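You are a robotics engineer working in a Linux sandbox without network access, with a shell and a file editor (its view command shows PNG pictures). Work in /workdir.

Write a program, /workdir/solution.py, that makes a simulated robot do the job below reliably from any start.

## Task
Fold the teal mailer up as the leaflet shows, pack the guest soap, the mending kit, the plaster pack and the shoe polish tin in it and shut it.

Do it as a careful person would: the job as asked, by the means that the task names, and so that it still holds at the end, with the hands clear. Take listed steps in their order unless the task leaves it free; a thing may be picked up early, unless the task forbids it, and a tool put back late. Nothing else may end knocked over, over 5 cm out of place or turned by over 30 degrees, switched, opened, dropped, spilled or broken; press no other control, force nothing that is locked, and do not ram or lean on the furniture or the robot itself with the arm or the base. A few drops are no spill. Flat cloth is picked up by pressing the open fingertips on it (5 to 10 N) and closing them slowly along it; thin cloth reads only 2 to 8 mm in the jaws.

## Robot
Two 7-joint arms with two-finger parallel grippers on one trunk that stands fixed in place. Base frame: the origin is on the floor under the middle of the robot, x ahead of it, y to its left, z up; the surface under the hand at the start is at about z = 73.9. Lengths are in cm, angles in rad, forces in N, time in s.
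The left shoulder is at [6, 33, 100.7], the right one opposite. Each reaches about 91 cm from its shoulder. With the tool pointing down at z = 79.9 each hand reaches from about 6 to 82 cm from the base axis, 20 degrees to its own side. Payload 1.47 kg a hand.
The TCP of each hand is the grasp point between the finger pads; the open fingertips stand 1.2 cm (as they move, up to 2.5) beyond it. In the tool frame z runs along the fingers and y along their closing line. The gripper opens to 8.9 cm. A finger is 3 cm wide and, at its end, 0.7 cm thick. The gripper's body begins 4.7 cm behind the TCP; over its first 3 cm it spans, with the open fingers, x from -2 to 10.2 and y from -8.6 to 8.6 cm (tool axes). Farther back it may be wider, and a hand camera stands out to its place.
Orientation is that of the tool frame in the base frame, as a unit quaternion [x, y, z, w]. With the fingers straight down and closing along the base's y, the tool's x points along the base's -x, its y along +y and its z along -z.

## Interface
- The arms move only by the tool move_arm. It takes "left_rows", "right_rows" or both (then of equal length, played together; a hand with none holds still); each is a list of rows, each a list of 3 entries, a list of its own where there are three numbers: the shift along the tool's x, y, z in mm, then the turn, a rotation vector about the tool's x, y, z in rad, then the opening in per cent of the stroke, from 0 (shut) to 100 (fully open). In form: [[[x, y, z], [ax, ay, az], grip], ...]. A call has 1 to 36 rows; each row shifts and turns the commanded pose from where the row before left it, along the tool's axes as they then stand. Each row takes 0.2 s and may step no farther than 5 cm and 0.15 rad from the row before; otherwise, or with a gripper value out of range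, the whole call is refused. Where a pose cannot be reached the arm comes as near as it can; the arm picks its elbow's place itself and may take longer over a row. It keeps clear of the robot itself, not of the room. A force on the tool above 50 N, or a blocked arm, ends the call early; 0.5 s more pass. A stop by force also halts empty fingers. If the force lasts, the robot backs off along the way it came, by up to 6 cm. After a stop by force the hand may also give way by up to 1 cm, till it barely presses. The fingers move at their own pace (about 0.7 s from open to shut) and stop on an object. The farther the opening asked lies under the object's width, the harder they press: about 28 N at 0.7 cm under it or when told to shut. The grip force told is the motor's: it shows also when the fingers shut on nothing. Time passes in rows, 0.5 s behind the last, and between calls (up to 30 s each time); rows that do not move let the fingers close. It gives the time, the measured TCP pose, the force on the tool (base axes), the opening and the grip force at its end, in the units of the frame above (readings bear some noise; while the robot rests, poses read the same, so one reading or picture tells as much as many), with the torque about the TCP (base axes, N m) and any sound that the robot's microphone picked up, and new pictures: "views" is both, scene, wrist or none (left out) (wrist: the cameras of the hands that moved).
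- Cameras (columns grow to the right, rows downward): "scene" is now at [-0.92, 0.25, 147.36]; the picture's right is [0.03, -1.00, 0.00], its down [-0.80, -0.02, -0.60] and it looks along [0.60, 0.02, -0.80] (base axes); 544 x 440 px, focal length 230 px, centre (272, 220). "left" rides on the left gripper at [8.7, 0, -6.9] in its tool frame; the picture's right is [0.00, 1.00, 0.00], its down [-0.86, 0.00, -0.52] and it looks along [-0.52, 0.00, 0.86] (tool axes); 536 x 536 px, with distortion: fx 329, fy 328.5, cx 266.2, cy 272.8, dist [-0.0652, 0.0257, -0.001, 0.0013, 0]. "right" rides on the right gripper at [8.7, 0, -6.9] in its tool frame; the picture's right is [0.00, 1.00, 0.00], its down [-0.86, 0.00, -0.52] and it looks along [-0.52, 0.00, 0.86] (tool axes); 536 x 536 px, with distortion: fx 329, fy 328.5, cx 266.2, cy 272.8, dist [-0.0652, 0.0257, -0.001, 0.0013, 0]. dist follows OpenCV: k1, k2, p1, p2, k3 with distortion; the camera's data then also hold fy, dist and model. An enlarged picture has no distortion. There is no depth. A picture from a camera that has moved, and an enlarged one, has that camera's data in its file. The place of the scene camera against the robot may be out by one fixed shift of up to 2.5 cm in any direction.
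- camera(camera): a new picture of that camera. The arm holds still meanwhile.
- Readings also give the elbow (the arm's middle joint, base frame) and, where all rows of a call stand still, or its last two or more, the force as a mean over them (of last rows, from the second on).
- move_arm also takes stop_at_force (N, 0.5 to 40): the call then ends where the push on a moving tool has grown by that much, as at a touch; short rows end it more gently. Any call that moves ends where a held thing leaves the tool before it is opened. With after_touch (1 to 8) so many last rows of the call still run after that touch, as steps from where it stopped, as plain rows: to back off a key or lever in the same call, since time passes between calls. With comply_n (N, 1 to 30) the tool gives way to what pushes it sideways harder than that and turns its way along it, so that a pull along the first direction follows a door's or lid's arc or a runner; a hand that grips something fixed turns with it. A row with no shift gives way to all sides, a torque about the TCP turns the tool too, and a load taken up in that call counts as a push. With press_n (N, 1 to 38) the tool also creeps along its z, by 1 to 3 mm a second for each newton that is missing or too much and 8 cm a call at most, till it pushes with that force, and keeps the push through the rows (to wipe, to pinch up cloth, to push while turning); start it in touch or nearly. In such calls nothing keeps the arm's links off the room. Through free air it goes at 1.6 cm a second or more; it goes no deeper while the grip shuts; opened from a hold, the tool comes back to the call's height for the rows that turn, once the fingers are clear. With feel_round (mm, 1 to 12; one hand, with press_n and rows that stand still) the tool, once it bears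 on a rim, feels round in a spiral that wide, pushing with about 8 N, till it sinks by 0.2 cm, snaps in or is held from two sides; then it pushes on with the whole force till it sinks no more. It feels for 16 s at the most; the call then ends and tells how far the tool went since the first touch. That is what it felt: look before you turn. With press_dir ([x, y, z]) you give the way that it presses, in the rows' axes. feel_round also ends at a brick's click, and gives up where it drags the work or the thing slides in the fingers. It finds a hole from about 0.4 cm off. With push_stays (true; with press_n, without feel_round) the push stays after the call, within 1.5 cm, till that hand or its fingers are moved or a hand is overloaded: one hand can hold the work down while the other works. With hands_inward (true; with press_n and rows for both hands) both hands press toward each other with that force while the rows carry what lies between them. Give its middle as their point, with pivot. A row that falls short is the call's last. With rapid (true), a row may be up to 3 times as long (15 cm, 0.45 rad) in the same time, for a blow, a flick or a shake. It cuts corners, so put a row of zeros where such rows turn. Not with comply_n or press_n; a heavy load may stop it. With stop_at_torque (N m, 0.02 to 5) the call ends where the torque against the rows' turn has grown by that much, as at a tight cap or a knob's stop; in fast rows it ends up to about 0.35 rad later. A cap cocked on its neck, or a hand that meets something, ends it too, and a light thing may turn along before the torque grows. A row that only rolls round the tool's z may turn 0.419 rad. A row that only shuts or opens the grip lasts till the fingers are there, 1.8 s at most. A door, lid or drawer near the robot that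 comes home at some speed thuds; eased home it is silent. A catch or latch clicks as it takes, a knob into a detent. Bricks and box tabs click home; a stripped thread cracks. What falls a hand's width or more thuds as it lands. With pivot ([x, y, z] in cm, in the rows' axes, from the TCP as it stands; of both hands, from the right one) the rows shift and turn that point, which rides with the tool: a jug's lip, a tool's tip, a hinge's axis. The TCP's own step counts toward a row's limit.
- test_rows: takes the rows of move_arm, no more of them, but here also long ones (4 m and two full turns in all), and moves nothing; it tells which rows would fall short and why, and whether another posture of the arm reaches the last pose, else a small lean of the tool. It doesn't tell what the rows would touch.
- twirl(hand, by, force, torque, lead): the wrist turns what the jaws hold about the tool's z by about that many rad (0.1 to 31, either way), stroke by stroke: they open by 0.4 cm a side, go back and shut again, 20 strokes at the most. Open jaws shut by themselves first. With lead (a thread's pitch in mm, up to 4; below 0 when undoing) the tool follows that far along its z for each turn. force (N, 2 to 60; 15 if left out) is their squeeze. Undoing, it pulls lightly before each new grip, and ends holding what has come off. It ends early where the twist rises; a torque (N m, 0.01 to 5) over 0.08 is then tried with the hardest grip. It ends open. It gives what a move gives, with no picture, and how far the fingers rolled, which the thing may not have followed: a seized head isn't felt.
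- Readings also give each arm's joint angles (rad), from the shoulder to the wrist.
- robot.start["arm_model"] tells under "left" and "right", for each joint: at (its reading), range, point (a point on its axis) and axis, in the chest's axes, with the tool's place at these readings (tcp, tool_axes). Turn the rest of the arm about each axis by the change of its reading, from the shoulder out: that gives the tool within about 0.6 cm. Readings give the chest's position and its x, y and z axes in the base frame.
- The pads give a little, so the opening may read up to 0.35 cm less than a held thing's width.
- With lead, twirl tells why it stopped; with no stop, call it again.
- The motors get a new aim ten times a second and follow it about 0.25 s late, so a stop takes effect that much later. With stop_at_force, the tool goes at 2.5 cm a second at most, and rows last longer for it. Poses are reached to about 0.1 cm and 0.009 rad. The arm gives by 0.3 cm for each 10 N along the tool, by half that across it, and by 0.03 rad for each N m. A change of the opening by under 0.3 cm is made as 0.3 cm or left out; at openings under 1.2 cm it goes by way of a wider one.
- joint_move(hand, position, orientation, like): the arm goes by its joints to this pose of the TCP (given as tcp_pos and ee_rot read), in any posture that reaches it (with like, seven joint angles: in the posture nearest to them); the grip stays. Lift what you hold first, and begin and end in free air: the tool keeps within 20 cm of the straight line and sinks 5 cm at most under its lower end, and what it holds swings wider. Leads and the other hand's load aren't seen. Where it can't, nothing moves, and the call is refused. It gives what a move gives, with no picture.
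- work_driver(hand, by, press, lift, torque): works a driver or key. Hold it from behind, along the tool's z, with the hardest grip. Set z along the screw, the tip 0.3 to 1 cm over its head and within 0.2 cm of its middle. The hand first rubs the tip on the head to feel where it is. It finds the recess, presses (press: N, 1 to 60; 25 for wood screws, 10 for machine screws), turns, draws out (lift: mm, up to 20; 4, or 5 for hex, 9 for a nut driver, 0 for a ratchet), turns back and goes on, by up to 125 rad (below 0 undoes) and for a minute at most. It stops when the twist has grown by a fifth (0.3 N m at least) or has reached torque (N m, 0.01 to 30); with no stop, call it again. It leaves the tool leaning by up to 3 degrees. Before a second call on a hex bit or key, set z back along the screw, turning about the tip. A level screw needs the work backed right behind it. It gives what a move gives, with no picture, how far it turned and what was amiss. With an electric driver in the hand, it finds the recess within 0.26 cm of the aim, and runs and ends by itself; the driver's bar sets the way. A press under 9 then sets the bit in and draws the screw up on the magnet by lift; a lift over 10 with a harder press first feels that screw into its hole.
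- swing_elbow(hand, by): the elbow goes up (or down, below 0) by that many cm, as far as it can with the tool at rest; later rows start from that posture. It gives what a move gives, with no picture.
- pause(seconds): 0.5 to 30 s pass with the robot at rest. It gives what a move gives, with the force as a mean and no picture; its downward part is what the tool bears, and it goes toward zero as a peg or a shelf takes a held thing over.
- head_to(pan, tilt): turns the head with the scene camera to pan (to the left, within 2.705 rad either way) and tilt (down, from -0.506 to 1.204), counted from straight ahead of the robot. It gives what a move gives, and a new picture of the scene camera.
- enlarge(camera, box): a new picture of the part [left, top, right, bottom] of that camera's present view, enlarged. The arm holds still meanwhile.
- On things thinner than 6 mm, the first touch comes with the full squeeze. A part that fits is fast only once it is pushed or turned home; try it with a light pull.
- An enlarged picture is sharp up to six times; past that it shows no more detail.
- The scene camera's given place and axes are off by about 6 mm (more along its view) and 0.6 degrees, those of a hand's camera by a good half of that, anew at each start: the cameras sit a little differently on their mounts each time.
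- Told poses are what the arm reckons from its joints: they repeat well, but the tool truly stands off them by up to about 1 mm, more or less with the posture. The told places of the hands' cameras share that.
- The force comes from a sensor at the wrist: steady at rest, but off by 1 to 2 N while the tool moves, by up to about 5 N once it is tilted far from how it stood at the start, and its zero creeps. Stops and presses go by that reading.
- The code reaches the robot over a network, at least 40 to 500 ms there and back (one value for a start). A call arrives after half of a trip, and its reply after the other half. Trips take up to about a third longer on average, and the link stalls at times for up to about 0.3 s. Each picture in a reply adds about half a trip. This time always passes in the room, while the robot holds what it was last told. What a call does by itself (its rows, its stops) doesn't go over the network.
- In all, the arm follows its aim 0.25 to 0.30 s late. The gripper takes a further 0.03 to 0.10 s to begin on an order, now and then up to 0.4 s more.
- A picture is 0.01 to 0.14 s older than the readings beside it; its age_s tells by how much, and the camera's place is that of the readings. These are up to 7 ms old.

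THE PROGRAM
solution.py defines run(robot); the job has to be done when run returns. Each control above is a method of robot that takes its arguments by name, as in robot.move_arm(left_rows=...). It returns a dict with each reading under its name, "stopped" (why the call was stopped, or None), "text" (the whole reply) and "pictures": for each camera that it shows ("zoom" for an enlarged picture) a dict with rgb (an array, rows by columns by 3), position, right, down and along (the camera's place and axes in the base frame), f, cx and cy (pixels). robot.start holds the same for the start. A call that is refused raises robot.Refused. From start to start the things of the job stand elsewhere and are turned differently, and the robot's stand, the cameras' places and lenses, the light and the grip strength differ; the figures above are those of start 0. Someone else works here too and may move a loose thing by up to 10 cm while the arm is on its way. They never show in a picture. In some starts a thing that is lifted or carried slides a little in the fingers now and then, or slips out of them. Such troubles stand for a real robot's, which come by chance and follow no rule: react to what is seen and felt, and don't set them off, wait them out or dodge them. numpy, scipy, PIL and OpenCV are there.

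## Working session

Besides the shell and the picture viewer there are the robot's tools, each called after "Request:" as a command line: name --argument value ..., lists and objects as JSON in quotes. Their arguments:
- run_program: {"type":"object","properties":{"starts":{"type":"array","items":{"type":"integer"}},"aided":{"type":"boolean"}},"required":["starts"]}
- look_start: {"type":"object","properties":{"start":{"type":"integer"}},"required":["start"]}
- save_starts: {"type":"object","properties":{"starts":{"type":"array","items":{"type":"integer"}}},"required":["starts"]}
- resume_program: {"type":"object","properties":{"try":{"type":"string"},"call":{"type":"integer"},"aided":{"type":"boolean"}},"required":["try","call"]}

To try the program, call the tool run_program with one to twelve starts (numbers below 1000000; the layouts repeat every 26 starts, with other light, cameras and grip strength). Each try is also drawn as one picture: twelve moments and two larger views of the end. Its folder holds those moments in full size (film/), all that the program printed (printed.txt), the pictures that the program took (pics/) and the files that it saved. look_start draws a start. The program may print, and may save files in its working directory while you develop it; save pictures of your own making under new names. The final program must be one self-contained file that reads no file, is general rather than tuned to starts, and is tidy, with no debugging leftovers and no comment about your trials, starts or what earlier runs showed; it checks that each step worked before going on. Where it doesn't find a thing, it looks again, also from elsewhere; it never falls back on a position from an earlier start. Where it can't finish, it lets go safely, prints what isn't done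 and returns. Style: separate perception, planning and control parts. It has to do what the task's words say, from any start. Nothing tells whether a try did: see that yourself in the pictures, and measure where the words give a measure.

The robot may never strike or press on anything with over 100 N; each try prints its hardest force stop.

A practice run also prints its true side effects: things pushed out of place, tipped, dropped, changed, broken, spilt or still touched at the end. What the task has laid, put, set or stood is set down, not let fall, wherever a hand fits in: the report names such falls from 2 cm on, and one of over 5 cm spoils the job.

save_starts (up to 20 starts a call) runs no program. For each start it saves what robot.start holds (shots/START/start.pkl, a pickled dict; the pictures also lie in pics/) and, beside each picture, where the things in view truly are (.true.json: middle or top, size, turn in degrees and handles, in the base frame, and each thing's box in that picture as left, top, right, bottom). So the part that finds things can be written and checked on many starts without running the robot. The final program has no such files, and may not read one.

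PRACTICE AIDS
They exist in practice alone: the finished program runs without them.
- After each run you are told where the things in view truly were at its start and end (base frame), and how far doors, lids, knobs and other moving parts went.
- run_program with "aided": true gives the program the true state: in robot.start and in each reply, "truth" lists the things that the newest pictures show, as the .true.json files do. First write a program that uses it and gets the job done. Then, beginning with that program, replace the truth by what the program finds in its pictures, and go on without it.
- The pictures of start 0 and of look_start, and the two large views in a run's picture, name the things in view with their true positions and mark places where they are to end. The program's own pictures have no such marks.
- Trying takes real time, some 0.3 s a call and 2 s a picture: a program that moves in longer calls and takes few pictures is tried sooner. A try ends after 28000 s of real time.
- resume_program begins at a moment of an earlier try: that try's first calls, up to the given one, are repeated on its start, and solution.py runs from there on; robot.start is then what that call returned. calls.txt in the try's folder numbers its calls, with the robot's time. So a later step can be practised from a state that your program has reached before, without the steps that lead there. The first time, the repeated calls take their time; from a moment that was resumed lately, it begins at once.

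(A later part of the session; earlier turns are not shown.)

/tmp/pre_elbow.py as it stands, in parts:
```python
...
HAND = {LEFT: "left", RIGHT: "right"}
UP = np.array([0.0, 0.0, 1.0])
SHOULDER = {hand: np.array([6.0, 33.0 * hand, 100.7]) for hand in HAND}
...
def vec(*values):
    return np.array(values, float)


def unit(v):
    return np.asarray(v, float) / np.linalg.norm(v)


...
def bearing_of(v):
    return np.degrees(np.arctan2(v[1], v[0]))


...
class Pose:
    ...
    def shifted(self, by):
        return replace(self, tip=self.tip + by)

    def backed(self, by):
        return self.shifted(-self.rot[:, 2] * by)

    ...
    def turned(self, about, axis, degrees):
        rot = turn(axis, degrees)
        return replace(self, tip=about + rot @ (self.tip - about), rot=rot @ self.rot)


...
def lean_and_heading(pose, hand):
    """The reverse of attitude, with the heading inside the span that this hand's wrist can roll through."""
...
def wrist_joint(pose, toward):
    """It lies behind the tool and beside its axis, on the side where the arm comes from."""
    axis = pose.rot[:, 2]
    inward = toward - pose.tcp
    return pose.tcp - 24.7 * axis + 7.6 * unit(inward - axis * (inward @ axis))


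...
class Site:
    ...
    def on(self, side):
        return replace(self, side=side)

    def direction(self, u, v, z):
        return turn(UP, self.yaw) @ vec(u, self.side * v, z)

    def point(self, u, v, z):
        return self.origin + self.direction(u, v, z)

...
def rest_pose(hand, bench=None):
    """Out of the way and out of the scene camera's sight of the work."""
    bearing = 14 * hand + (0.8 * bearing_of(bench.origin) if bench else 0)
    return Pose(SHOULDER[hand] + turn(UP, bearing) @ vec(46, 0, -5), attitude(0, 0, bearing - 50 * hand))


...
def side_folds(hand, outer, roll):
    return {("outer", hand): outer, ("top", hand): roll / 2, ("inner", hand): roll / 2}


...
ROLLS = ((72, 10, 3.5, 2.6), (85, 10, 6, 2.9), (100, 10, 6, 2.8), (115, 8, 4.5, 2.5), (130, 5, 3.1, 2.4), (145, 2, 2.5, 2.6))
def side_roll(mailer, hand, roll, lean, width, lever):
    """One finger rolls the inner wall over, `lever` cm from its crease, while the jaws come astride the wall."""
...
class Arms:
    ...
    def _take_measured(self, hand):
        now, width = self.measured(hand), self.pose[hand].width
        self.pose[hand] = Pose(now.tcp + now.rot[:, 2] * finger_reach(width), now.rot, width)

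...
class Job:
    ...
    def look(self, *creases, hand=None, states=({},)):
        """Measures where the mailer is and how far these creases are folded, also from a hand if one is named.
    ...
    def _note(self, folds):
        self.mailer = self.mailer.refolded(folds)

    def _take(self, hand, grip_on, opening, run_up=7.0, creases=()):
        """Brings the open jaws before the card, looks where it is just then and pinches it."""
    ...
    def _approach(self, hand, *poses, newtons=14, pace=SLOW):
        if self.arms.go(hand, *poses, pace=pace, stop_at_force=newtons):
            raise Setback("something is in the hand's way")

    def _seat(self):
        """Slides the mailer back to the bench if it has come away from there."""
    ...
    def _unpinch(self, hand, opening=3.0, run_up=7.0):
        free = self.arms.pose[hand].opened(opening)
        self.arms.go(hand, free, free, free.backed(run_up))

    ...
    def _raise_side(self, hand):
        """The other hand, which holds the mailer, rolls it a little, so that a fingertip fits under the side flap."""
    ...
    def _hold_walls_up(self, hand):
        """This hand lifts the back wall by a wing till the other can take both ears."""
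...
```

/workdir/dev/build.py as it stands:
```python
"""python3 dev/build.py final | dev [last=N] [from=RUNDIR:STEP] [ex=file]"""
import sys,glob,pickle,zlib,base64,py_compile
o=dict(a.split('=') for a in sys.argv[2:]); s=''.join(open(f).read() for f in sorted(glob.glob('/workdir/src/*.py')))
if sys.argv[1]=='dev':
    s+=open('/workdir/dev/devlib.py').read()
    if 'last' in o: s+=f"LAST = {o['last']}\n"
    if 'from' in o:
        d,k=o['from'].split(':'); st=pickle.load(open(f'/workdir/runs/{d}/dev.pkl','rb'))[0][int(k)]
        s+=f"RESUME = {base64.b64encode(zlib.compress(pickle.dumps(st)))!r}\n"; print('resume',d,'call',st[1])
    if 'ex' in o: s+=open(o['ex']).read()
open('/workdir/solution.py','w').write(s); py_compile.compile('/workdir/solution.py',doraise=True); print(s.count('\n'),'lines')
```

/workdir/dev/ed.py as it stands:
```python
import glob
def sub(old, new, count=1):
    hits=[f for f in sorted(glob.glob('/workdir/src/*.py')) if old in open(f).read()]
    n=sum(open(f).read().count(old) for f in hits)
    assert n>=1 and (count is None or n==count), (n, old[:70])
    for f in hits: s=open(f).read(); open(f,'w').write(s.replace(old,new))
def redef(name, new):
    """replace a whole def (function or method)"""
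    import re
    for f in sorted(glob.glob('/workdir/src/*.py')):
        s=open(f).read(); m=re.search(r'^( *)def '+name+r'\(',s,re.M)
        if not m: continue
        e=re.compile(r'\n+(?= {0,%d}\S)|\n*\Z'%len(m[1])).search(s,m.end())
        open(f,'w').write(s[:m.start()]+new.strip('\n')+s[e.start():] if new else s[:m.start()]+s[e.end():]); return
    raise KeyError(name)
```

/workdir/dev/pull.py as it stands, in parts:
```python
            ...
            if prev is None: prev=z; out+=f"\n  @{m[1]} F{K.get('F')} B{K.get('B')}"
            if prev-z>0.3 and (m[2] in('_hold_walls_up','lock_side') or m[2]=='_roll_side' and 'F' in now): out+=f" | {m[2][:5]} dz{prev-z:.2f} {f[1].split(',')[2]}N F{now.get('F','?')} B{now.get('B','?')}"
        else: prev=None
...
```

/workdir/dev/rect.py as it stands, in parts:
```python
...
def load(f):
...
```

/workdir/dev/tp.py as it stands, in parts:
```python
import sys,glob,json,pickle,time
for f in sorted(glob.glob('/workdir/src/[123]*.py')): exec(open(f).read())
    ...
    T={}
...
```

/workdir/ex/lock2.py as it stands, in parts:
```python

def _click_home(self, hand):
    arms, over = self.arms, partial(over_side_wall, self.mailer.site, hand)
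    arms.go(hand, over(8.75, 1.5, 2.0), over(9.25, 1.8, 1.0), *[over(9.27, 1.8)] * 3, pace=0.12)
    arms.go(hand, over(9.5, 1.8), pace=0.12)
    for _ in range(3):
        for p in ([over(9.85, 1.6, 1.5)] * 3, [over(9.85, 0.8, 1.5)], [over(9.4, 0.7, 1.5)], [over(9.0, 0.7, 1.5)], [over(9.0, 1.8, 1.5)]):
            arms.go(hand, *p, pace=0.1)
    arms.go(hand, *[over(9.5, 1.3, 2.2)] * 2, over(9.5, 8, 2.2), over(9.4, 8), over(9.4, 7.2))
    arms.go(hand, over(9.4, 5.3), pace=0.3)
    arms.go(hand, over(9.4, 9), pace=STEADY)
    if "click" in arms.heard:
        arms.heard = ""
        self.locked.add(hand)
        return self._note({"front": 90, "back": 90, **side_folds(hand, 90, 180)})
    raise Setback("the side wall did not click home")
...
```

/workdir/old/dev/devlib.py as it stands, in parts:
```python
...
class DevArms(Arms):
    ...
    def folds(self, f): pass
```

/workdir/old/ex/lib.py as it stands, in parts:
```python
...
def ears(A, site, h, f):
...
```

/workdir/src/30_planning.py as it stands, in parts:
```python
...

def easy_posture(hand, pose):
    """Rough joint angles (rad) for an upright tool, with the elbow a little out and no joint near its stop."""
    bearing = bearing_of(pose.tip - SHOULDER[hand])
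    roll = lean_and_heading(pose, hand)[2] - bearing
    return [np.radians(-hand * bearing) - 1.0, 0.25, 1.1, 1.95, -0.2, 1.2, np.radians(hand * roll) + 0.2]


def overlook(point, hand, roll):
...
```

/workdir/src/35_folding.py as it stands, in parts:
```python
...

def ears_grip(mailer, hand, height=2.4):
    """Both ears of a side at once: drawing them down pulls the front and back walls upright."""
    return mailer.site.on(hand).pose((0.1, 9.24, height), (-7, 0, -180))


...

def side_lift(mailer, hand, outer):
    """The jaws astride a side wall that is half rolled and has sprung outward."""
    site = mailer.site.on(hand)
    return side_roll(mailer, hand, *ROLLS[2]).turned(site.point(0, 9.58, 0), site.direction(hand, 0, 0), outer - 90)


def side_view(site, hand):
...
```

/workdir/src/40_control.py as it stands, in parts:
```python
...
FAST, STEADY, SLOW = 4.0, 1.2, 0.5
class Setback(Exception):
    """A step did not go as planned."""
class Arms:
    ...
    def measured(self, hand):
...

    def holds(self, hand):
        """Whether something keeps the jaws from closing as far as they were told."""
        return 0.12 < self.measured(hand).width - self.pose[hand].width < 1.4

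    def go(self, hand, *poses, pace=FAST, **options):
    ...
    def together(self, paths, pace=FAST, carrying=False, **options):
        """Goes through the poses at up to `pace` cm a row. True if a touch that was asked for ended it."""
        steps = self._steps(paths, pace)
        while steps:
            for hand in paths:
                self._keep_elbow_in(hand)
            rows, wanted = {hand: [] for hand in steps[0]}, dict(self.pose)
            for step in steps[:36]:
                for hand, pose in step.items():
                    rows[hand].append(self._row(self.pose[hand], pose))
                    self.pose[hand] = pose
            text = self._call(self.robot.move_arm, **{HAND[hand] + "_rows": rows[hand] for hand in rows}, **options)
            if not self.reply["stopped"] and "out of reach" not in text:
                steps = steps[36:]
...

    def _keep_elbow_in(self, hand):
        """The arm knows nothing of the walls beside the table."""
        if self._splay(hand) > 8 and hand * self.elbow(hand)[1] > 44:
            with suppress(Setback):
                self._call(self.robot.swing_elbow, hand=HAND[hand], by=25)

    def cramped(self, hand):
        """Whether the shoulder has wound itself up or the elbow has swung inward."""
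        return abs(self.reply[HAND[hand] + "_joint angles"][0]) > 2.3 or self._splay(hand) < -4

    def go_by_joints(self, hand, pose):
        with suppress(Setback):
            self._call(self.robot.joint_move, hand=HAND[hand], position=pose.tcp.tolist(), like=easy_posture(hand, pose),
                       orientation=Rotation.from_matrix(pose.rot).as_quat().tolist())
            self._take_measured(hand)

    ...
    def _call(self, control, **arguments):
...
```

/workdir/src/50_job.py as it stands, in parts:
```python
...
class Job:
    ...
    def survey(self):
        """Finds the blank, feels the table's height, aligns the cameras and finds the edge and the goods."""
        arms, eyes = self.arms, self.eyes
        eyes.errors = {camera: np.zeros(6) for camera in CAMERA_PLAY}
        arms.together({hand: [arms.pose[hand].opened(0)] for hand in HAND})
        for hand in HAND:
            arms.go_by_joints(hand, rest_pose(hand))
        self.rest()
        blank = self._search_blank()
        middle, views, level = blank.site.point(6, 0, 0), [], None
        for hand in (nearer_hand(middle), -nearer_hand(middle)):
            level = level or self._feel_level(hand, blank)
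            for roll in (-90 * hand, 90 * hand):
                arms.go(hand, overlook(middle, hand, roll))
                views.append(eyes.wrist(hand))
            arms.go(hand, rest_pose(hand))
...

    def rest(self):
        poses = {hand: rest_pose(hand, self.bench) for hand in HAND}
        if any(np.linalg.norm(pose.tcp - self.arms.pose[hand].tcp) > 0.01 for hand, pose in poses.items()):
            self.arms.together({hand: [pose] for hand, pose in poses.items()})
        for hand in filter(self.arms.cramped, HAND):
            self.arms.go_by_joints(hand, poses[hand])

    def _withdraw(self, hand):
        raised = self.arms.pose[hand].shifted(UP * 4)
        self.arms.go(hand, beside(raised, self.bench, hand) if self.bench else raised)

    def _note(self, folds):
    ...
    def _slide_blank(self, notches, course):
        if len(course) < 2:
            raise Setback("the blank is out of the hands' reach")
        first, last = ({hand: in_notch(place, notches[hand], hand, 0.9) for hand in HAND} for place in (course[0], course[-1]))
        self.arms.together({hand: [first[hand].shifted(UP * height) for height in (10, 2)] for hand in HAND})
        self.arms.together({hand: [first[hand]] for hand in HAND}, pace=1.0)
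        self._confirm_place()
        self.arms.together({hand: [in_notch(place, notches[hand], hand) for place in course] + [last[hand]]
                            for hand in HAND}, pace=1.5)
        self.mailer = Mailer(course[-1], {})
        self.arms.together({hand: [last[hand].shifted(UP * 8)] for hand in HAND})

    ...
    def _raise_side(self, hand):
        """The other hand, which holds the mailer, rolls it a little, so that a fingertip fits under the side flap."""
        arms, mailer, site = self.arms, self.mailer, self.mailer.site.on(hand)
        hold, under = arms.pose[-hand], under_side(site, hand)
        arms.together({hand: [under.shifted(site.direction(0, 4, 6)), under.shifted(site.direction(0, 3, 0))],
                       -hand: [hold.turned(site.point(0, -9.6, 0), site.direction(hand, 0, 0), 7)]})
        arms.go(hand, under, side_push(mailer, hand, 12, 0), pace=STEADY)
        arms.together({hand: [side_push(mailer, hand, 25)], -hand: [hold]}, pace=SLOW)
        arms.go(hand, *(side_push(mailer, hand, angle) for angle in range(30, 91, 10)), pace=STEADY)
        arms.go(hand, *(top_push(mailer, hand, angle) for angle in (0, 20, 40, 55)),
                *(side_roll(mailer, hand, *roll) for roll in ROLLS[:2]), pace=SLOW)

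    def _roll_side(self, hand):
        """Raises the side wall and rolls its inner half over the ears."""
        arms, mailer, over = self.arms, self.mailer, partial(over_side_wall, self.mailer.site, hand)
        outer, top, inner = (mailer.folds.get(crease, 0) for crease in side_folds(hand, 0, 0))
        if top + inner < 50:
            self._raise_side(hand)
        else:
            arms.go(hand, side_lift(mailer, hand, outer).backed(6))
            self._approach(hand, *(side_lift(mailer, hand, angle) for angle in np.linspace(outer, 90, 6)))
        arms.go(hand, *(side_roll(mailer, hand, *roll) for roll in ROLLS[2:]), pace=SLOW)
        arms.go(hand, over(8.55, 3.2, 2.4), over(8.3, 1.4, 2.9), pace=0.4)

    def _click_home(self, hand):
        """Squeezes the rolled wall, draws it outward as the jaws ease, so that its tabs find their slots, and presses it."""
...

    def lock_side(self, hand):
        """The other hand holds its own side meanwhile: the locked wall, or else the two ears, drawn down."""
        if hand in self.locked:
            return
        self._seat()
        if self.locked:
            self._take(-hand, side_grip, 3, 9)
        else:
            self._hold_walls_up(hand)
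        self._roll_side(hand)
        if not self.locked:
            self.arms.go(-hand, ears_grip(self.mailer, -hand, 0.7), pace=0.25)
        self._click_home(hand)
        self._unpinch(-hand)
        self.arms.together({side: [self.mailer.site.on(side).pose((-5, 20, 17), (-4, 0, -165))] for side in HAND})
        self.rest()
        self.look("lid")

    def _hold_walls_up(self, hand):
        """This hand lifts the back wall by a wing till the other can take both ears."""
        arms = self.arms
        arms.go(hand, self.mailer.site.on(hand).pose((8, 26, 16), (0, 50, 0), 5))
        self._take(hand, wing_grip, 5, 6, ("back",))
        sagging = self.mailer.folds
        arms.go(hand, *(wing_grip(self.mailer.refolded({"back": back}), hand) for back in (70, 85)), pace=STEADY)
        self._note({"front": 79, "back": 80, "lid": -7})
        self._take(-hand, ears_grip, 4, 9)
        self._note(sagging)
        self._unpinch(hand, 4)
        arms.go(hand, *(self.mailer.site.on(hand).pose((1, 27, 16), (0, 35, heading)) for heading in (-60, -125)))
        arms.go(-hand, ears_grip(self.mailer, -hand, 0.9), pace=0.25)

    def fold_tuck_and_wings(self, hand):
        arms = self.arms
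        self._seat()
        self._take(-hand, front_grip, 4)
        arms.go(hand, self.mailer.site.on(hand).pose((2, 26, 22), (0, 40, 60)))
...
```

```bash
cd /workdir && cat > /tmp/e1.py <<'EOF'
exec(open('/workdir/dev/ed.py').read())
redef('easy_posture', '''
def easy_posture(hand, pose):
    """Rough joint angles (rad) for an upright tool, with the elbow up and no joint near its stop."""
    bearing = bearing_of(pose.tip - SHOULDER[hand])
    roll = lean_and_heading(pose, hand)[2] - bearing
    return [np.radians(-hand * bearing) - 0.85, -0.05, 0.9, 2.0, 0.0, 1.1, np.radians(hand * roll)]
''')
redef('_splay', None)
redef('_keep_elbow_in', '''
    def _keep_elbow_in(self, hand):
        """The arm knows nothing of the walls beside the table."""
        elbow = self.elbow(hand)
        outward = unit(np.cross(UP, wrist_joint(self.pose[hand], elbow) - SHOULDER[hand])) * hand
        if (elbow - SHOULDER[hand]) @ outward > 15 and hand * elbow[1] > 52:
            with suppress(Setback):
                self._call(self.robot.swing_elbow, hand=HAND[hand], by=8)
''')
redef('cramped', None)
sub('''    def holds(self, hand):''', '''    def joints(self, hand):
        return vec(*self.reply[HAND[hand] + "_joint angles"])

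    def holds(self, hand):''')
redef('rest', '''
    def rest(self):
        """An arm that has wound itself up would swing its elbow wide, so it goes the last of the way by its joints."""
        arms, poses = self.arms, {hand: rest_pose(hand, self.bench) for hand in HAND}
        wound = {hand: arms.joints(hand)[2] > 1.6 for hand in HAND}
        if any(np.linalg.norm(pose.tcp - arms.pose[hand].tcp) > 0.3 for hand, pose in poses.items()):
            arms.together({hand: [pose.shifted(vec(0, -11 * hand * wound[hand], 0))] for hand, pose in poses.items()})
        for hand, pose in poses.items():
            if wound[hand] or np.abs(arms.joints(hand) - easy_posture(hand, pose))[1:3].max() > 0.45:
                arms.go_by_joints(hand, pose)
''')
sub('''        self.arms.together({hand: [first[hand].shifted(UP * height) for height in (10, 2)] for hand in HAND})
        self.arms.together({hand: [first[hand]] for hand in HAND}, pace=1.0)
''','''        self.arms.together({hand: [first[hand].shifted(UP * height) for height in (10, 2, 1)] for hand in HAND})
        self.arms.together({hand: [first[hand]] for hand in HAND}, pace=0.2)
''')
redef('side_lift', '''
def side_lift(mailer, hand, outer):
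    """The jaws astride a side wall that is half rolled and has sprung outward."""
    site = mailer.site.on(hand)
    return side_roll(mailer, hand, 100, 20, 3.6, 2.6).turned(site.point(0, 9.58, 0), site.direction(hand, 0, 0), outer - 90)
''')
sub('''                *(side_roll(mailer, hand, *roll) for roll in ROLLS[:2]), pace=SLOW)
''','''                *(side_roll(mailer, hand, *roll) for roll in ROLLS[:2]), pace=SLOW)
        self._note(side_folds(hand, 50, 65))
''')
redef('_roll_side', '''
    def _roll_side(self, hand):
        """Raises the side wall and rolls its inner half over the ears."""
        arms, mailer, over = self.arms, self.mailer, partial(over_side_wall, self.mailer.site, hand)
        half_rolled = mailer.folds.get(("top", hand), 0) + mailer.folds.get(("inner", hand), 0) > 50
        if half_rolled:
            arms.go(hand, side_lift(mailer, hand, 75).backed(6), side_lift(mailer, hand, 48).backed(4))
            self._approach(hand, *(side_lift(mailer, hand, angle) for angle in range(48, 91, 7)))
        else:
            self._raise_side(hand)
        arms.go(hand, *(side_roll(mailer, hand, *roll) for roll in ROLLS[4 if half_rolled else 2:]), pace=SLOW)
        arms.go(hand, over(8.55, 3.2, 2.4), over(8.3, 1.4, 2.9), pace=0.4)
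''')
redef('_click_home', '''
    def _click_home(self, hand, depth):
        """Squeezes the rolled wall, draws it outward as the jaws ease, so that its tabs find their slots, and presses it."""
        arms, over = self.arms, partial(over_side_wall, self.mailer.site, hand)
        arms.go(hand, over(8.75, 1.5, 2.0), over(9.25, 1.8, 1.0), *[over(9.27, 1.8)] * 3, pace=0.12)
        if not arms.holds(hand):
            raise Setback("the side wall has not rolled over")
        arms.go(hand, over(9.5, 1.8), *[over(9.85, 1.6, 1.5)] * 5, over(9.85, 0.9, 1.5), over(9.3, 0.9, 1.5), pace=0.1)
        arms.go(hand, *[over(9.4, 1.3, 2.2)] * 2, over(9.4, 8, 2.2), over(9.35, 8), over(9.35, 7.2))
        arms.go(hand, over(9.35, depth), pace=0.3)
        arms.go(hand, over(9.35, 9), pace=STEADY)
        return "click" in arms.heard
''')
redef('lock_side', '''
    def lock_side(self, hand):
        """The other hand holds its own side meanwhile: the locked wall, or else the two ears, drawn down."""
        if hand not in self.locked:
            self._seat()
            if self.locked:
                self._take(-hand, side_grip, 3, 9)
            else:
                self._hold_walls_up(hand)
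            for draw, depth in ((0.85, 5.3), (0.55, 5.1), (1.05, 4.9)):
                self._roll_side(hand)
                if not self.locked:
                    self._draw_ears(-hand, draw)
                if self._click_home(hand, depth):
                    break
            else:
                raise Setback("the side wall did not click home")
            self.arms.heard = ""
            self.locked.add(hand)
            self._note({"front": 90, "back": 90, **side_folds(hand, 90, 180)})
            self._unpinch(-hand)
            self.arms.together({side: [self.mailer.site.on(side).pose((-5, 20, 17), (-4, 0, -165))] for side in HAND})
        self.rest()
        self.look("lid")

    def _draw_ears(self, hand, draw):
        """The arm gives under the walls' spring, so the draw is set by where the hand is measured to be.

        Too little leaves the ears in the side wall's way, and too much brings the front wall under it.
        """
        level = ears_grip(self.mailer, hand).tip[2]
        for _ in range(4):
            pose, excess = self.arms.pose[hand], self.arms.measured(hand).tip[2] - (level - draw)
            if abs(excess) > 0.06:
                self.arms.go(hand, pose.shifted(-UP * min(1.3 * excess, pose.tip[2] - level + 1.95)), pace=0.25)
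''')
sub('''        arms.go(-hand, ears_grip(self.mailer, -hand, 0.9), pace=0.25)
''','''        self._draw_ears(-hand, 0.75)
''')
redef('ears_grip', '''
def ears_grip(mailer, hand):
    """Both ears of a side at once: drawing them down pulls the front and back walls upright."""
    return mailer.site.on(hand).pose((0.1, 9.24, 2.4), (-7, 0, -180))
''')
EOF
python3 /tmp/e1.py && sed -n 60,80p src/40_control.py; grep -h "s6 move _pinch" runs/04[34]*/trace.txt | grep "rF[^ ]*w0.3" | awk -F' ## ' '{split($1,a," "); split($2,b," "); print a[1], a[8], b[2]}' | sed -E 's/\[(-?[0-9.]+,){6}-?[0-9.]+\]//' | head; python3 - <<'EOF'
import pickle,glob
for d in sorted(glob.glob('/workdir/runs/04[34]*')):
    st=pickle.load(open(d+'/dev.pkl','rb'))[0]
    if 6 in st:
        j=dict(dict(st[6][2][2])['job'][2]); print(d[-11:], j['edge'][2][0][2], j['mailer'][2][0][2][0][2])
EOF
```

```text
                return True
            done = min(36, len(steps))
            if "left the tool" in text and (not carrying or all(map(self.holds, paths))):
                # Card that gives way between the jaws reads as a lost grip: go on from where the call ended.
                done = min([done, *map(int, re.findall(r"stopped in row (\d+)", text))]) - 1
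            elif self.reply["stopped"]:
                raise Setback(self.reply["stopped"])
            elif any(np.linalg.norm(pose.tip - self.pose[hand].tip) > 1 + pace for hand, pose in steps[done - 1].items()):
                raise Setback("a pose is out of reach")
            steps = [{**wanted, **step} for step in steps[done:]]
            steps[:1] = steps and self._steps({hand: [pose] for hand, pose in steps[0].items()}, pace)
        return False

    def _keep_elbow_in(self, hand):
        """The arm knows nothing of the walls beside the table."""
        elbow = self.elbow(hand)
        outward = unit(np.cross(UP, wrist_joint(self.pose[hand], elbow) - SHOULDER[hand])) * hand
        if (elbow - SHOULDER[hand]) @ outward > 15 and hand * elbow[1] > 52:
            with suppress(Setback):
                self._call(self.robot.swing_elbow, hand=HAND[hand], by=8)

150 M[53.9,-0.1,73.4]y0t0 [53.96,-9.17,78.08]g25
142 M[52.1,0.1,73.8]y0t0 [52.22,-9.17,78.52]g25
149 M[51.7,0.3,74.2]y1t0 [51.73,-9.01,78.98]g17
189 M[51.3,0.4,74.3]y1t0 [51.44,-8.83,78.9]g17
228 M[50.7,0.5,74.3]y1t0 [50.88,-8.7,78.99]g17
265 M[50.3,0.8,74.3]y0t0 [50.37,-8.47,78.92]g17
303 M[49.9,0.9,74.3]y1t1 [49.93,-8.43,78.95]g17
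159 M[51.6,0.1,74.4]y1t0 [51.53,-9.23,79.07]g25
145 M[51.4,0.0,74.4]y1t1 [51.5,-9.27,79.04]g17
177 M[51.1,-0.4,74.2]y1t0 [51.12,-9.67,78.45]g17
043_start11 73.21249646640148 73.21249646640148
043_start13 73.69250616483953 73.69250616483953
/043_start3 74.11248675727089 74.11248675727089
/043_start6 74.23249161250614 74.23249161250614
/044_start3 74.12250617549324 74.12250617549324
/044_start4 73.01248675727088 73.01248675727088
```

```bash
cd /workdir && cat > /tmp/e2.py <<'EOF'
exec(open('/workdir/dev/ed.py').read())
sub('''            for hand in HAND:
                self._take_measured(hand)
            if "as much as was asked" in text:''','''            for hand, name in HAND.items():
                if self.reply["stopped"] or f"{name} hand out of reach" in text:
                    self._take_measured(hand)
            if "as much as was asked" in text:''')
sub('''            if wound[hand] or np.abs(arms.joints(hand) - easy_posture(hand, pose))[1:3].max() > 0.45:''',
'''            astray = np.linalg.norm(arms.measured(hand).tcp - pose.tcp) > 0.3
            if astray or np.abs(arms.joints(hand) - easy_posture(hand, pose))[1:3].max() > 0.45:''')
EOF
python3 /tmp/e2.py; grep -h -o ".\{30\}OOR.\{20\}" runs/04*/trace.txt | grep -v swin | sed 's/.*  *\(left\|right\) hand/\1 hand/' | sort | uniq -c | sort -rn | head -5; python3 dev/off.py 38 0 2>&1 | grep -E "J[0-9]|X[0-9]|ERR|JUMP|^[0-9]|Error" | cut -c1-120 | head -50; python3 dev/build.py dev
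```

```text
      4 left hand OOR: row 1 ## [-1.0,0.5
      4 left hand OOR: row 1 ## [-0.9,0.6
      2 right hand OOR: row 1 ## [-0.5,0.6
      1 right hand OOR: row 1 ## [0.8,-0.2
      1 right hand OOR: row 1 ## [0.3,0.2,
1 laying the blank ready 6s
2 folding the front wall 47s
3 folding the back wall 87s
4 folding the right ears 143s
  _fold_ear 408 r[ J7:0.10 SING0.02] r.link/wingR:-0.1@13 r.body/wingR:0.2@13
5 folding the left ears 210s
  _fold_ear 408 l[ J7:0.10 SING0.02] l.link/wingL:-0.1@13 l.body/wingL:0.2@13
6 locking the left wall 278s
  _raise_side 417 l[ J7:0.05] r.link/front earR:-0.1@0
7 locking the right wall 370s
  _raise_side 417 r[ J7:0.13] 
8 folding the tuck and the wings 440s
9 packing the guest soap 562s
10 packing the mending kit 602s
11 packing the plaster pack 643s
12 packing the shoe polish tin 685s
13 shutting the lid 726s
774s
1969 lines
```

Request:
run_program --starts '[3,17,20,7]' --aided true

```text
start 3: the program ran to its end; ended at 707 s after 317 calls; force stops 0; side effects: none; picture: runs/045_start3/film.png
truly, at the start (base frame, cm): teal mailer middle [55.9, -7.3, 74.2], turned -88.0 degrees; guest soap middle [53.7, 21.1, 75.0], turned -120.0 degrees; teal mailer inside top [56.3, -7.2, 74.4], turned -88.0 degrees; mending kit middle [80.1, 25.5, 74.9], turned 43.0 degrees; plaster pack middle [51.2, -49.0, 74.9], turned 21.0 degrees; shoe polish tin middle [60.1, -41.2, 74.9], turned -43.0 degrees; teal mailer right front ear middle [48.0, -19.1, 74.2], turned to -0.0 degrees (shut 90.0, open 0.0); teal mailer right inner wall middle [56.6, -26.6, 74.2], turned to 0.0 degrees (shut 90.0, open 0.0); teal mailer right wall top middle [56.4, -23.3, 74.2], turned to 0.0 degrees (shut 90.0, open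 0.0); teal mailer right outer wall middle [56.3, -19.9, 74.2], turned to -0.0 degrees (shut 90.0, open 0.0); teal mailer left front ear middle [47.2, 4.1, 74.2], turned to -0.0 degrees (shut 90.0, open 0.0); teal mailer left inner wall middle [55.3, 12.1, 74.2], turned to 0.0 degrees (shut 90.0, open 0.0); teal mailer front wall middle [47.5, -7.5, 74.2], turned to 0.0 degrees (shut 90.0, open 0.0); teal mailer left wall top middle [55.4, 8.8, 74.2], turned to 0.0 degrees (shut 90.0, open 0.0); teal mailer right back ear middle [64.6, -18.6, 74.2], turned to 0.0 degrees (shut 90.0, open 0.0); teal mailer left outer wall middle [55.5, 5.4, 74.2], turned to -0.0 degrees (shut 90.0, open 0.0)
truly, at the end (base frame, cm): teal mailer middle [51.9, 0.0, 74.2], turned -88.0 degrees; mending kit middle [50.0, 3.9, 75.2], turned -88.0 degrees; teal mailer left wall top middle [51.6, 9.3, 80.4], turned to 81.6 degrees (shut 90.0, open 0.0); teal mailer right wall top middle [52.2, -9.2, 80.4], turned to 80.3 degrees (shut 90.0, open 0.0); teal mailer left outer wall middle [51.5, 9.6, 77.3], turned to 89.6 degrees (shut 90.0, open 0.0); teal mailer right outer wall middle [52.2, -9.6, 77.3], turned to 89.6 degrees (shut 90.0, open 0.0); teal mailer left inner wall middle [51.6, 8.9, 77.4], turned to 97.7 degrees (shut 90.0, open 0.0); teal mailer right inner wall middle [52.2, -8.9, 77.4], turned to 98.9 degrees (shut 90.0, open 0.0); teal mailer left lid wing middle [51.7, 8.4, 77.9], turned to 91.0 degrees (shut 90.0, open 0.0); teal mailer right lid wing middle [52.3, -8.4, 77.8], turned to 90.8 degrees (shut 90.0, open 0.0)
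truly, parts that move: teal mailer right front ear turns from 90 (shut) to 0 (open) degrees: -0 at the start, -29.3 to 172 on the way, 89.5 at the end; teal mailer right inner wall turns from 90 (shut) to 0 (open) degrees: 0 at the start, 0 to 108.4 on the way, 98.9 at the end; teal mailer right wall top turns from 90 (shut) to 0 (open) degrees: 0 at the start, 0 to 98.6 on the way, 80.3 at the end; teal mailer right outer wall turns from 90 (shut) to 0 (open) degrees: -0 at the start, -0 to 90.4 on the way, 89.6 at the end; teal mailer left front ear turns from 90 (shut) to 0 (open) degrees: -0 at the start, -29.3 to 172 on the way, 89.5 at the end; teal mailer left inner wall turns from 90 (shut) to 0 (open) degrees: 0 at the start, 0 to 107.7 on the way, 97.7 at the end; teal mailer front wall turns from 90 (shut) to 0 (open) degrees: 0 at the start, 0 to 147.9 on the way, 89.3 at the end; teal mailer left wall top turns from 90 (shut) to 0 (open) degrees: 0 at the start, 0 to 98.2 on the way, 81.6 at the end
finished

start 17: the program ran to its end; ended at 713 s after 328 calls; force stops 0; side effects: none; picture: runs/045_start17/film.png
truly, at the start (base frame, cm): teal mailer middle [54.8, 12.8, 74.0], turned -74.0 degrees; guest soap middle [74.5, 49.1, 74.7], turned -60.0 degrees; teal mailer inside top [55.2, 12.9, 74.1], turned -74.0 degrees; mending kit middle [76.8, 34.5, 74.7], turned 6.0 degrees; plaster pack middle [56.7, -29.0, 74.7], turned 56.0 degrees; shoe polish tin middle [70.9, -5.8, 74.7], turned -158.0 degrees; teal mailer right front ear middle [50.1, -0.7, 74.0], turned to -0.0 degrees (shut 90.0, open 0.0); teal mailer right wall top middle [59.3, -2.6, 74.0], turned to 0.0 degrees (shut 90.0, open 0.0); teal mailer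 right outer wall middle [58.3, 0.7, 74.0], turned to -0.0 degrees (shut 90.0, open 0.0); teal mailer right inner wall middle [60.2, -5.8, 74.0], turned to 0.0 degrees (shut 90.0, open 0.0); teal mailer front wall middle [46.7, 10.4, 74.0], turned to 0.0 degrees (shut 90.0, open 0.0); teal mailer right back ear middle [66.0, 4.0, 74.0], turned to 0.0 degrees (shut 90.0, open 0.0); teal mailer back wall middle [62.9, 15.2, 74.0], turned to -0.0 degrees (shut 90.0, open 0.0); teal mailer left front ear middle [43.5, 21.6, 74.0], turned to -0.0 degrees (shut 90.0, open 0.0); teal mailer right lid wing middle [73.9, 7.2, 74.0], turned to 0.0 degrees (shut 90.0, open 0.0); teal mailer left outer wall middle [51.2, 24.9, 74.0], turned to -0.0 degrees (shut 90.0, open 0.0)
truly, at the end (base frame, cm): teal mailer middle [52.1, 0.6, 74.0], turned -89.0 degrees; mending kit middle [50.6, 4.6, 75.0], turned -90.0 degrees; teal mailer left wall top middle [51.8, 9.9, 80.1], turned to 92.0 degrees (shut 90.0, open 0.0); teal mailer right wall top middle [52.3, -8.7, 80.1], turned to 86.5 degrees (shut 90.0, open 0.0); teal mailer left outer wall middle [51.8, 10.2, 77.1], turned to 89.6 degrees (shut 90.0, open 0.0); teal mailer left inner wall middle [51.9, 9.5, 77.1], turned to 87.3 degrees (shut 90.0, open 0.0); teal mailer left lid wing middle [52.0, 9.0, 77.6], turned to 90.7 degrees (shut 90.0, open 0.0); teal mailer right outer wall middle [52.3, -9.0, 77.1], turned to 89.6 degrees (shut 90.0, open 0.0); teal mailer right inner wall middle [52.2, -8.3, 77.1], turned to 92.8 degrees (shut 90.0, open 0.0); teal mailer right lid wing middle [52.3, -7.9, 77.6], turned to 90.3 degrees (shut 90.0, open 0.0)
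truly, parts that move: teal mailer right front ear turns from 90 (shut) to 0 (open) degrees: -0 at the start, -29.5 to 172 on the way, 89.5 at the end; teal mailer right wall top turns from 90 (shut) to 0 (open) degrees: 0 at the start, 0 to 98.3 on the way, 86.5 at the end; teal mailer right outer wall turns from 90 (shut) to 0 (open) degrees: -0 at the start, -0 to 90.4 on the way, 89.6 at the end; teal mailer right inner wall turns from 90 (shut) to 0 (open) degrees: 0 at the start, 0 to 108.5 on the way, 92.8 at the end; teal mailer front wall turns from 90 (shut) to 0 (open) degrees: 0 at the start, 0 to 148 on the way, 89.3 at the end; teal mailer right back ear turns from 90 (shut) to 0 (open) degrees: 0 at the start, -1.1 to 159.9 on the way, 89.5 at the end; teal mailer back wall turns from 90 (shut) to 0 (open) degrees: -0 at the start, -0.1 to 91.3 on the way, 91.1 at the end; teal mailer left front ear turns from 90 (shut) to 0 (open) degrees: -0 at the start, -29.5 to 172 on the way, 89.5 at the end
finished

start 20: the program ran to its end; ended at 762 s after 333 calls; force stops 0; side effects: none; picture: runs/045_start20/film.png
truly, at the start (base frame, cm): teal mailer middle [50.7, 6.5, 74.8], turned -169.0 degrees; guest soap middle [44.1, 24.3, 75.6], turned -40.0 degrees; teal mailer inside top [50.8, 6.1, 75.0], turned -169.0 degrees; mending kit middle [47.4, 44.3, 75.5], turned -10.0 degrees; plaster pack middle [61.6, -27.1, 75.5], turned 52.0 degrees; shoe polish tin middle [44.8, -28.8, 75.5], turned 126.0 degrees; teal mailer right front ear middle [37.7, 12.4, 74.8], turned to -0.0 degrees (shut 90.0, open 0.0); teal mailer front wall middle [49.0, 14.8, 74.8], turned to 0.0 degrees (shut 90.0, open 0.0); teal mailer right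 lid wing middle [43.6, -12.1, 74.8], turned to 0.0 degrees (shut 90.0, open 0.0); teal mailer right back ear middle [41.0, -3.9, 74.8], turned to 0.0 degrees (shut 90.0, open 0.0); teal mailer right wall top middle [35.0, 3.3, 74.8], turned to -0.0 degrees (shut 90.0, open 0.0); teal mailer right outer wall middle [38.3, 4.0, 74.8], turned to -0.0 degrees (shut 90.0, open 0.0); teal mailer right inner wall middle [31.7, 2.7, 74.8], turned to -0.0 degrees (shut 90.0, open 0.0); teal mailer lid middle [54.0, -9.9, 74.8], turned to -0.0 degrees (shut 90.0, open 0.0); teal mailer back wall middle [52.4, -1.8, 74.8], turned to -0.0 degrees (shut 90.0, open 0.0); teal mailer left front ear middle [60.5, 16.9, 74.8], turned to -0.0 degrees (shut 90.0, open 0.0)
truly, at the end (base frame, cm): teal mailer middle [48.5, 0.0, 74.8], turned -89.0 degrees; guest soap middle [37.6, 32.9, 75.6], turned -40.0 degrees; teal mailer inside top [48.9, 0.0, 75.0], turned -89.0 degrees; mending kit middle [47.4, 44.3, 75.5], turned -10.0 degrees; plaster pack middle [66.3, -26.1, 75.5], turned 50.0 degrees; shoe polish tin middle [44.7, -36.1, 75.5], turned 126.0 degrees; teal mailer left lid wing middle [52.8, 8.5, 86.6], turned to 91.3 degrees (shut 90.0, open 0.0); teal mailer right lid wing middle [53.1, -8.3, 86.6], turned to 90.8 degrees (shut 90.0, open 0.0); teal mailer right wall top middle [48.7, -9.3, 81.0], turned to 80.3 degrees (shut 90.0, open 0.0); teal mailer left wall top middle [48.4, 9.3, 81.0], turned to 86.5 degrees (shut 90.0, open 0.0); teal mailer right outer wall middle [48.7, -9.6, 77.9], turned to 89.6 degrees (shut 90.0, open 0.0); teal mailer left outer wall middle [48.4, 9.6, 77.9], turned to 89.6 degrees (shut 90.0, open 0.0); teal mailer right inner wall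 middle [48.7, -8.9, 78.1], turned to 98.9 degrees (shut 90.0, open 0.0); teal mailer left inner wall middle [48.4, 8.9, 78.0], turned to 92.8 degrees (shut 90.0, open 0.0); teal mailer tuck flap middle [54.4, 0.1, 93.1], turned to 56.5 degrees (shut 90.0, open 0.0)
truly, parts that move: teal mailer right front ear turns from 90 (shut) to 0 (open) degrees: -0 at the start, -30.3 to 171.4 on the way, 89.5 at the end; teal mailer front wall turns from 90 (shut) to 0 (open) degrees: 0 at the start, 0 to 148.2 on the way, 90.2 at the end; teal mailer right lid wing turns from 90 (shut) to 0 (open) degrees: 0 at the start, -4.5 to 172 on the way, 90.8 at the end; teal mailer right back ear turns from 90 (shut) to 0 (open) degrees: 0 at the start, -1.1 to 162.3 on the way, 89.5 at the end; teal mailer right wall top turns from 90 (shut) to 0 (open) degrees: -0 at the start, -0 to 98.2 on the way, 80.3 at the end; teal mailer right outer wall turns from 90 (shut) to 0 (open) degrees: -0 at the start, -0 to 90.4 on the way, 89.6 at the end; teal mailer right inner wall turns from 90 (shut) to 0 (open) degrees: -0 at the start, -0 to 109.7 on the way, 98.9 at the end; teal mailer lid turns from 90 (shut) to 0 (open) degrees: -0 at the start, -25.8 to 0.7 on the way, -13.4 at the end
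Setback: the guest soap is not seen from the hand
Setback: the guest soap is not seen from the hand
Setback: the guest soap is not seen from the hand
Setback: the guest soap is not seen from the hand
Setback: the guest soap is not seen from the hand
GAVE UP 9 packing the guest soap

start 7: the program ran to its end; ended at 728 s after 333 calls; force stops 0; side effects: none; picture: runs/045_start7/film.png
truly, at the start (base frame, cm): teal mailer middle [50.7, -9.6, 73.5], turned -90.0 degrees; guest soap middle [47.6, 25.0, 74.3], turned 42.0 degrees; teal mailer inside top [51.1, -9.6, 73.7], turned -90.0 degrees; mending kit middle [58.0, 16.9, 74.2], turned 170.0 degrees; plaster pack middle [48.4, -39.7, 74.2], turned -169.0 degrees; shoe polish tin middle [61.1, -34.3, 74.2], turned 23.0 degrees; teal mailer right inner wall middle [50.6, -29.0, 73.5], turned to 0.0 degrees (shut 90.0, open 0.0); teal mailer right wall top middle [50.6, -25.6, 73.5], turned to 0.0 degrees (shut 90.0, open 0.0); teal mailer right outer wall middle [50.6, -22.3, 73.5], turned to -0.0 degrees (shut 90.0, open 0.0); teal mailer right front ear middle [42.3, -21.2, 73.5], turned to -0.0 degrees (shut 90.0, open 0.0); teal mailer right back ear middle [58.9, -21.3, 73.5], turned to 0.0 degrees (shut 90.0, open 0.0); teal mailer left front ear middle [42.4, 2.0, 73.5], turned to -0.0 degrees (shut 90.0, open 0.0); teal mailer right lid wing middle [67.4, -20.4, 73.5], turned to 0.0 degrees (shut 90.0, open 0.0); teal mailer left wall top middle [50.7, 6.4, 73.5], turned to 0.0 degrees (shut 90.0, open 0.0); teal mailer left inner wall middle [50.7, 9.8, 73.5], turned to 0.0 degrees (shut 90.0, open 0.0); teal mailer left outer wall middle [50.7, 3.0, 73.5], turned to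 -0.0 degrees (shut 90.0, open 0.0)
truly, at the end (base frame, cm): teal mailer middle [51.5, 0.1, 73.5], turned -87.0 degrees; mending kit middle [49.7, 3.7, 74.5], turned 93.0 degrees; teal mailer left wall top middle [51.0, 9.3, 79.7], turned to 89.2 degrees (shut 90.0, open 0.0); teal mailer right wall top middle [52.0, -9.2, 79.6], turned to 91.9 degrees (shut 90.0, open 0.0); teal mailer left outer wall middle [51.0, 9.7, 76.6], turned to 89.5 degrees (shut 90.0, open 0.0); teal mailer right outer wall middle [52.0, -9.5, 76.6], turned to 89.6 degrees (shut 90.0, open 0.0); teal mailer left inner wall middle [51.0, 8.9, 76.7], turned to 90.1 degrees (shut 90.0, open 0.0); teal mailer left lid wing middle [51.2, 8.5, 77.2], turned to 90.8 degrees (shut 90.0, open 0.0); teal mailer right inner wall middle [52.0, -8.8, 76.6], turned to 87.4 degrees (shut 90.0, open 0.0); teal mailer right lid wing middle [52.1, -8.3, 77.2], turned to 92.1 degrees (shut 90.0, open 0.0)
truly, parts that move: teal mailer right inner wall turns from 90 (shut) to 0 (open) degrees: 0 at the start, 0 to 109.3 on the way, 87.4 at the end; teal mailer right wall top turns from 90 (shut) to 0 (open) degrees: 0 at the start, 0 to 98.4 on the way, 91.9 at the end; teal mailer right outer wall turns from 90 (shut) to 0 (open) degrees: -0 at the start, -0 to 90.4 on the way, 89.6 at the end; teal mailer right front ear turns from 90 (shut) to 0 (open) degrees: -0 at the start, -29.2 to 172 on the way, 89.5 at the end; teal mailer right back ear turns from 90 (shut) to 0 (open) degrees: 0 at the start, -1.1 to 155.3 on the way, 89.5 at the end; teal mailer left front ear turns from 90 (shut) to 0 (open) degrees: -0 at the start, -29.2 to 171.9 on the way, 89.5 at the end; teal mailer right lid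 wing turns from 90 (shut) to 0 (open) degrees: 0 at the start, -5.4 to 172 on the way, 92.1 at the end; teal mailer left wall top turns from 90 (shut) to 0 (open) degrees: 0 at the start, 0 to 98.6 on the way, 89.2 at the end
Setback: stopped in row 20 (left hand): the held thing left the tool; the commanded pose is now the measured one
finished
```

```bash
cd /workdir; for r in 045_start3 045_start20; do dev/t $r '6|7' 1 | grep -E "_click_home|_draw" | sed 's/M\[[^]]*\]//' | cut -c1-110; done; dev/t 045_start20 9 1 | head -8 | cut -c1-80; grep -E "s9 (came|enla)" runs/045_start20/trace.txt | head -3 | cut -c1-50; cat src/25_table.py | sed -n 75,160p
```

```text
145  _draw_ears:747 rF-2,-2,10w0.32 y2t0 B=83 F=82 LID=-11 
146  _draw_ears:747 rF-1,-1,8w0.32 y2t0 B=88 F=88 LID=-11 
147  _draw_ears:747 rF1,0,3w0.32 y2t0 B=89 F=88 LID=-11 
148  _draw_ears:747 rw0.29 y2t0 B=89 F=88 LID=-11 
156  _draw_ears:747 lw2.92 rw0.32 y2t0 F=88 lIN=61 lTOP=98 
157  _click_home:705 lF1,-2,-1w0.92 rF0,2,0w0.32 y2t0 lIN=108 lTOP=72 
158  _click_home:708 lw1.40 rw0.32 y1t0 lIN=100 lTOP=81 heard: click, click
159  _click_home:709 rw0.32 y1t0 lIN=98 lTOP=81 
160  _click_home:710 lF-6,5,23w0.00 rw0.32 y1t0 lIN=98 lTOP=81 
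161  _click_home:711 rw0.29 y1t0 lIN=98 lTOP=81 
181  _click_home:705 lF0,-3,1w0.95 rF0,4,-1w0.92 y2t0 lIN=99 lTOP=82 rIN=108 rTOP=72 
182  _click_home:708 lF0,-2,1w0.95 rw1.57 y2t0 lIN=99 lTOP=82 rIN=100 rTOP=80 heard: click, click
183  _click_home:709 lF0,0,2w0.95 y2t0 lIN=99 lTOP=82 rIN=99 rTOP=80 
184  _click_home:710 lw0.95 rF-6,-4,23w0.00 y2t0 lIN=99 lTOP=82 rIN=99 rTOP=80 
185  _click_home:711 lw0.95 y2t0 lIN=99 lTOP=82 rIN=99 rTOP=80 
174  _draw_ears:747 rF-5,-2,16w0.31 y1t0 B=80 F=79 LID=-11 
175  _draw_ears:747 rF-4,-2,13w0.31 y1t0 B=88 F=88 LID=-11 
176  _draw_ears:747 rF-2,-1,6w0.31 y1t0 B=89 F=88 LID=-11 
177  _draw_ears:747 rw0.28 y1t0 B=89 F=88 LID=-11 
185  _click_home:705 lF-1,-3,0w0.92 rF0,2,0w0.31 y1t0 lIN=110 lTOP=70 
186  _click_home:708 lw1.51 rw0.31 y1t0 lIN=100 lTOP=80 heard: click, click
187  _click_home:709 rw0.31 y1t0 lIN=99 lTOP=80 
188  _click_home:710 lF-8,4,25w0.00 rw0.28 y1t0 lIN=93 
189  _click_home:711 rw0.28 y1t0 lIN=93 
208  _click_home:705 lF-1,-3,3w0.95 rF0,4,-1w0.92 y1t0 lIN=93 rIN=110 rTOP=70 
209  _click_home:708 lF-1,-2,3w0.95 rw1.40 y1t0 lIN=93 rIN=100 rTOP=80 heard: click, click
210  _click_home:709 lF-1,1,3w0.95 y1t0 lIN=93 rIN=99 rTOP=80 
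211  _click_home:710 lF2,0,1w0.95 rF-7,-5,25w0.00 y1t0 lIN=93 rIN=99 rTOP=80 
212  _click_home:711 lF-2,0,3w0.95 y1t0 lIN=93 rIN=99 rTOP=80 
258  _reach_for:566 lw8.04 M[48.5,0.0,74.8]y1t0 B=90 F=90 lIN=93 lTOP=86 lW=91 r
260  _reach_for:566 lw8.04 M[48.5,0.0,74.8]y1t0 B=90 F=90 LID=-13 TUCK=56 lIN=93
262  _reach_for:566 lw8.04 M[48.5,0.0,74.8]y1t0 B=90 F=90 LID=-13 lIN=93 lTOP=86
264  _reach_for:566 lw8.04 M[48.5,0.0,74.8]y1t0 B=90 F=90 LID=-13 TUCK=56 lIN=93
266  _reach_for:566 lw8.04 M[48.5,0.0,74.8]y1t0 B=90 F=90 LID=-13 lIN=93 lTOP=86
268  _release:593 lw8.85 M[48.5,0.0,74.8]y1t0 B=90 F=90 lIN=93 lTOP=86 lW=91 rTO
269  _release:596 lw8.85 M[48.5,0.0,74.8]y1t0 lIN=93 lTOP=86 lW=91 rIN=99 rTOP=8
270  _withdraw:461 lw8.85 M[48.5,0.0,74.8]y1t0 lIN=93 lTOP=86 lW=91 rIN=99 rTOP=
259 s9 came _reach_for:1567 t0 M[48.5,0.0,74.8]y1t
261 s9 came _reach_for:1567 t0 M[48.5,0.0,74.8]y1t
263 s9 came _reach_for:1567 t0 M[48.5,0.0,74.8]y1t
def find_good(view, wood, edge, good, around, radius, alone=True):
    """The places within the radius of a point at which the view shows this good, on open ground if alone."""
    floor = past_edge(view, edge)
    ground = coloured(view, wood, WOOD) | teal_in(view.rgb) | floor | (not alone)
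    masks = [coloured(view, wood, colour) & ~floor for colour, _ in good.colours]
    for own in np.logical_or.accumulate(masks):
        for middle in patches(view, own, ground, around + UP * 1.4, radius):
            rated = []
            for standing, credit in ((False, 1.0), (True, 0.6 if view.camera == "scene" else 0.9)):
                place, sharpness = fit_good(view, good, Place(vec(*middle[:2], around[2]), 0.0, standing=standing))
                overlap = likeness(view, masks, good, place)
                if overlap > 0.45 and sharpness > good.sharpness:
                    rated.append((credit * overlap * sharpness, place))
            if rated:
                yield max(rated, key=lambda entry: entry[0])[1]


def likeness(view, masks, good, place):
    """How well the good's supposed silhouette and the pixels of its colours round there agree, from 0 to 1."""
    corners = view.project(np.vstack(good.rims(place)[0])).astype(np.float32)
    supposed, own = fill(view.rgb.shape, [cv2.convexHull(corners)]), np.any(masks, axis=0)
    nearby = (depth_in(~supposed) < 2.0 * view.scale(place.origin)) & ~view.hidden()
    if any(np.sum(mask & supposed) < share * np.sum(supposed & nearby) for mask, (_, share) in zip(masks, good.colours)):
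        return 0.0
    return np.sum(supposed & own) / max(np.sum((supposed | own) & nearby), 1)


def fit_good(view, good, place):
    """The place near this one at which the good's edges lie best on edges in the picture, and how sharp those are."""
    to_eye = unit(view.position - place.origin)
    for step, turns in ((0.2, np.arange(-90, 90, 6.0)), (0.05, np.arange(-6, 6.1, 1.0))):
        edges = Edges(view, max(0.8, 0.7 * step * view.scale(place.origin)))
        shifts = Plan(np.zeros(3), 6 * step, step).points().reshape(-1, 1, 3)
        tried = []
        for yaw in place.yaw + (turns[:1] if good.round and not place.standing else turns):
            rims, outward = good.rims(replace(place, yaw=yaw))
            far, near = sorted(rims, key=lambda rim: rim[0] @ to_eye)
            side_seen = 0.5 * np.clip(4 * outward @ to_eye, 0, 1)
            score = sum(np.sqrt(edges.strength(rim + shifts, np.cross(near - far, outward))) @ weights
                        for rim, weights in ((near, 1 - side_seen), (far, side_seen))) / len(near)
            tried.append((score.max(), replace(place, origin=place.origin + shifts[score.argmax(), 0], yaw=yaw)))
        sharpness, place = max(tried, key=lambda entry: entry[0])
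    return place, sharpness


def bare_table(views, wood, plan):
    return np.any([plan.share(view, coloured(view, wood, WOOD)) > 0.5 for view in views], axis=0)


def front_edge(views, wood, around):
    """A frame on the table's front edge with u across the table: the line along which the wood's yellow sets in."""
    plan, rise = Plan(around, 60, 0.25), 0
    for view in views:
        yellow = plan.share(view, tones_in(view.rgb)[..., 1])
        slope = np.array([ndimage.gaussian_filter(yellow, 2, order=order) for order in ((1, 0), (0, 1))])
        in_sight = depth_in(plan.share(view, ~view.hidden() & ~teal_in(view.rgb)) > 0.99) > 5
        by_wood = depth_in(~bare_table([view], wood, plan)) < 3
        rise = rise + slope / np.maximum(np.hypot(*slope), 0.03) * (in_sight & by_wood)
    grid = np.array(np.meshgrid(np.arange(-48, 4, plan.cell), np.arange(-40, 41, 1.0), indexing="ij"))
    best = (12.0, None)
    for yaw in range(-70, 71):
        rot = turn(UP, yaw)[:2, :2]
        cells = (np.tensordot(rot, grid, 1) + plan.half) / plan.cell
        score = ndimage.map_coordinates(np.tensordot(rot[:, 0], rise, 1), cells, order=1).sum(axis=1)
        if score.max() > best[0]:
            best = score.max(), Site(Site(around, yaw).point(grid[0, score.argmax(), 0], 0, 0), yaw)
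    return best[1]


@dataclass(frozen=True)
class Room:
    """For each cell of a plan, how far it is from the table's rim and from what stands on the table."""
    plan: Plan
    clearance: np.ndarray


def map_room(views, wood, blank, places):
    """The room on the table where the blank lies; the blank and the goods at these places count as room."""
    plan = Plan(blank.site.point(4, 0, 0), 80, 0.5)
    movable = [apart(plan.points(), place.origin) < 6 for place in places] + [plan.cover(blank.faces())]
    top = without_gaps(bare_table(views, wood, plan) | np.any(movable, axis=0), 2)
    pieces = ndimage.label(depth_in(top) > 8)[0]
    return Room(plan, depth_in(top) * plan.cell * (pieces == pieces[len(top) // 2, len(top) // 2]))
```

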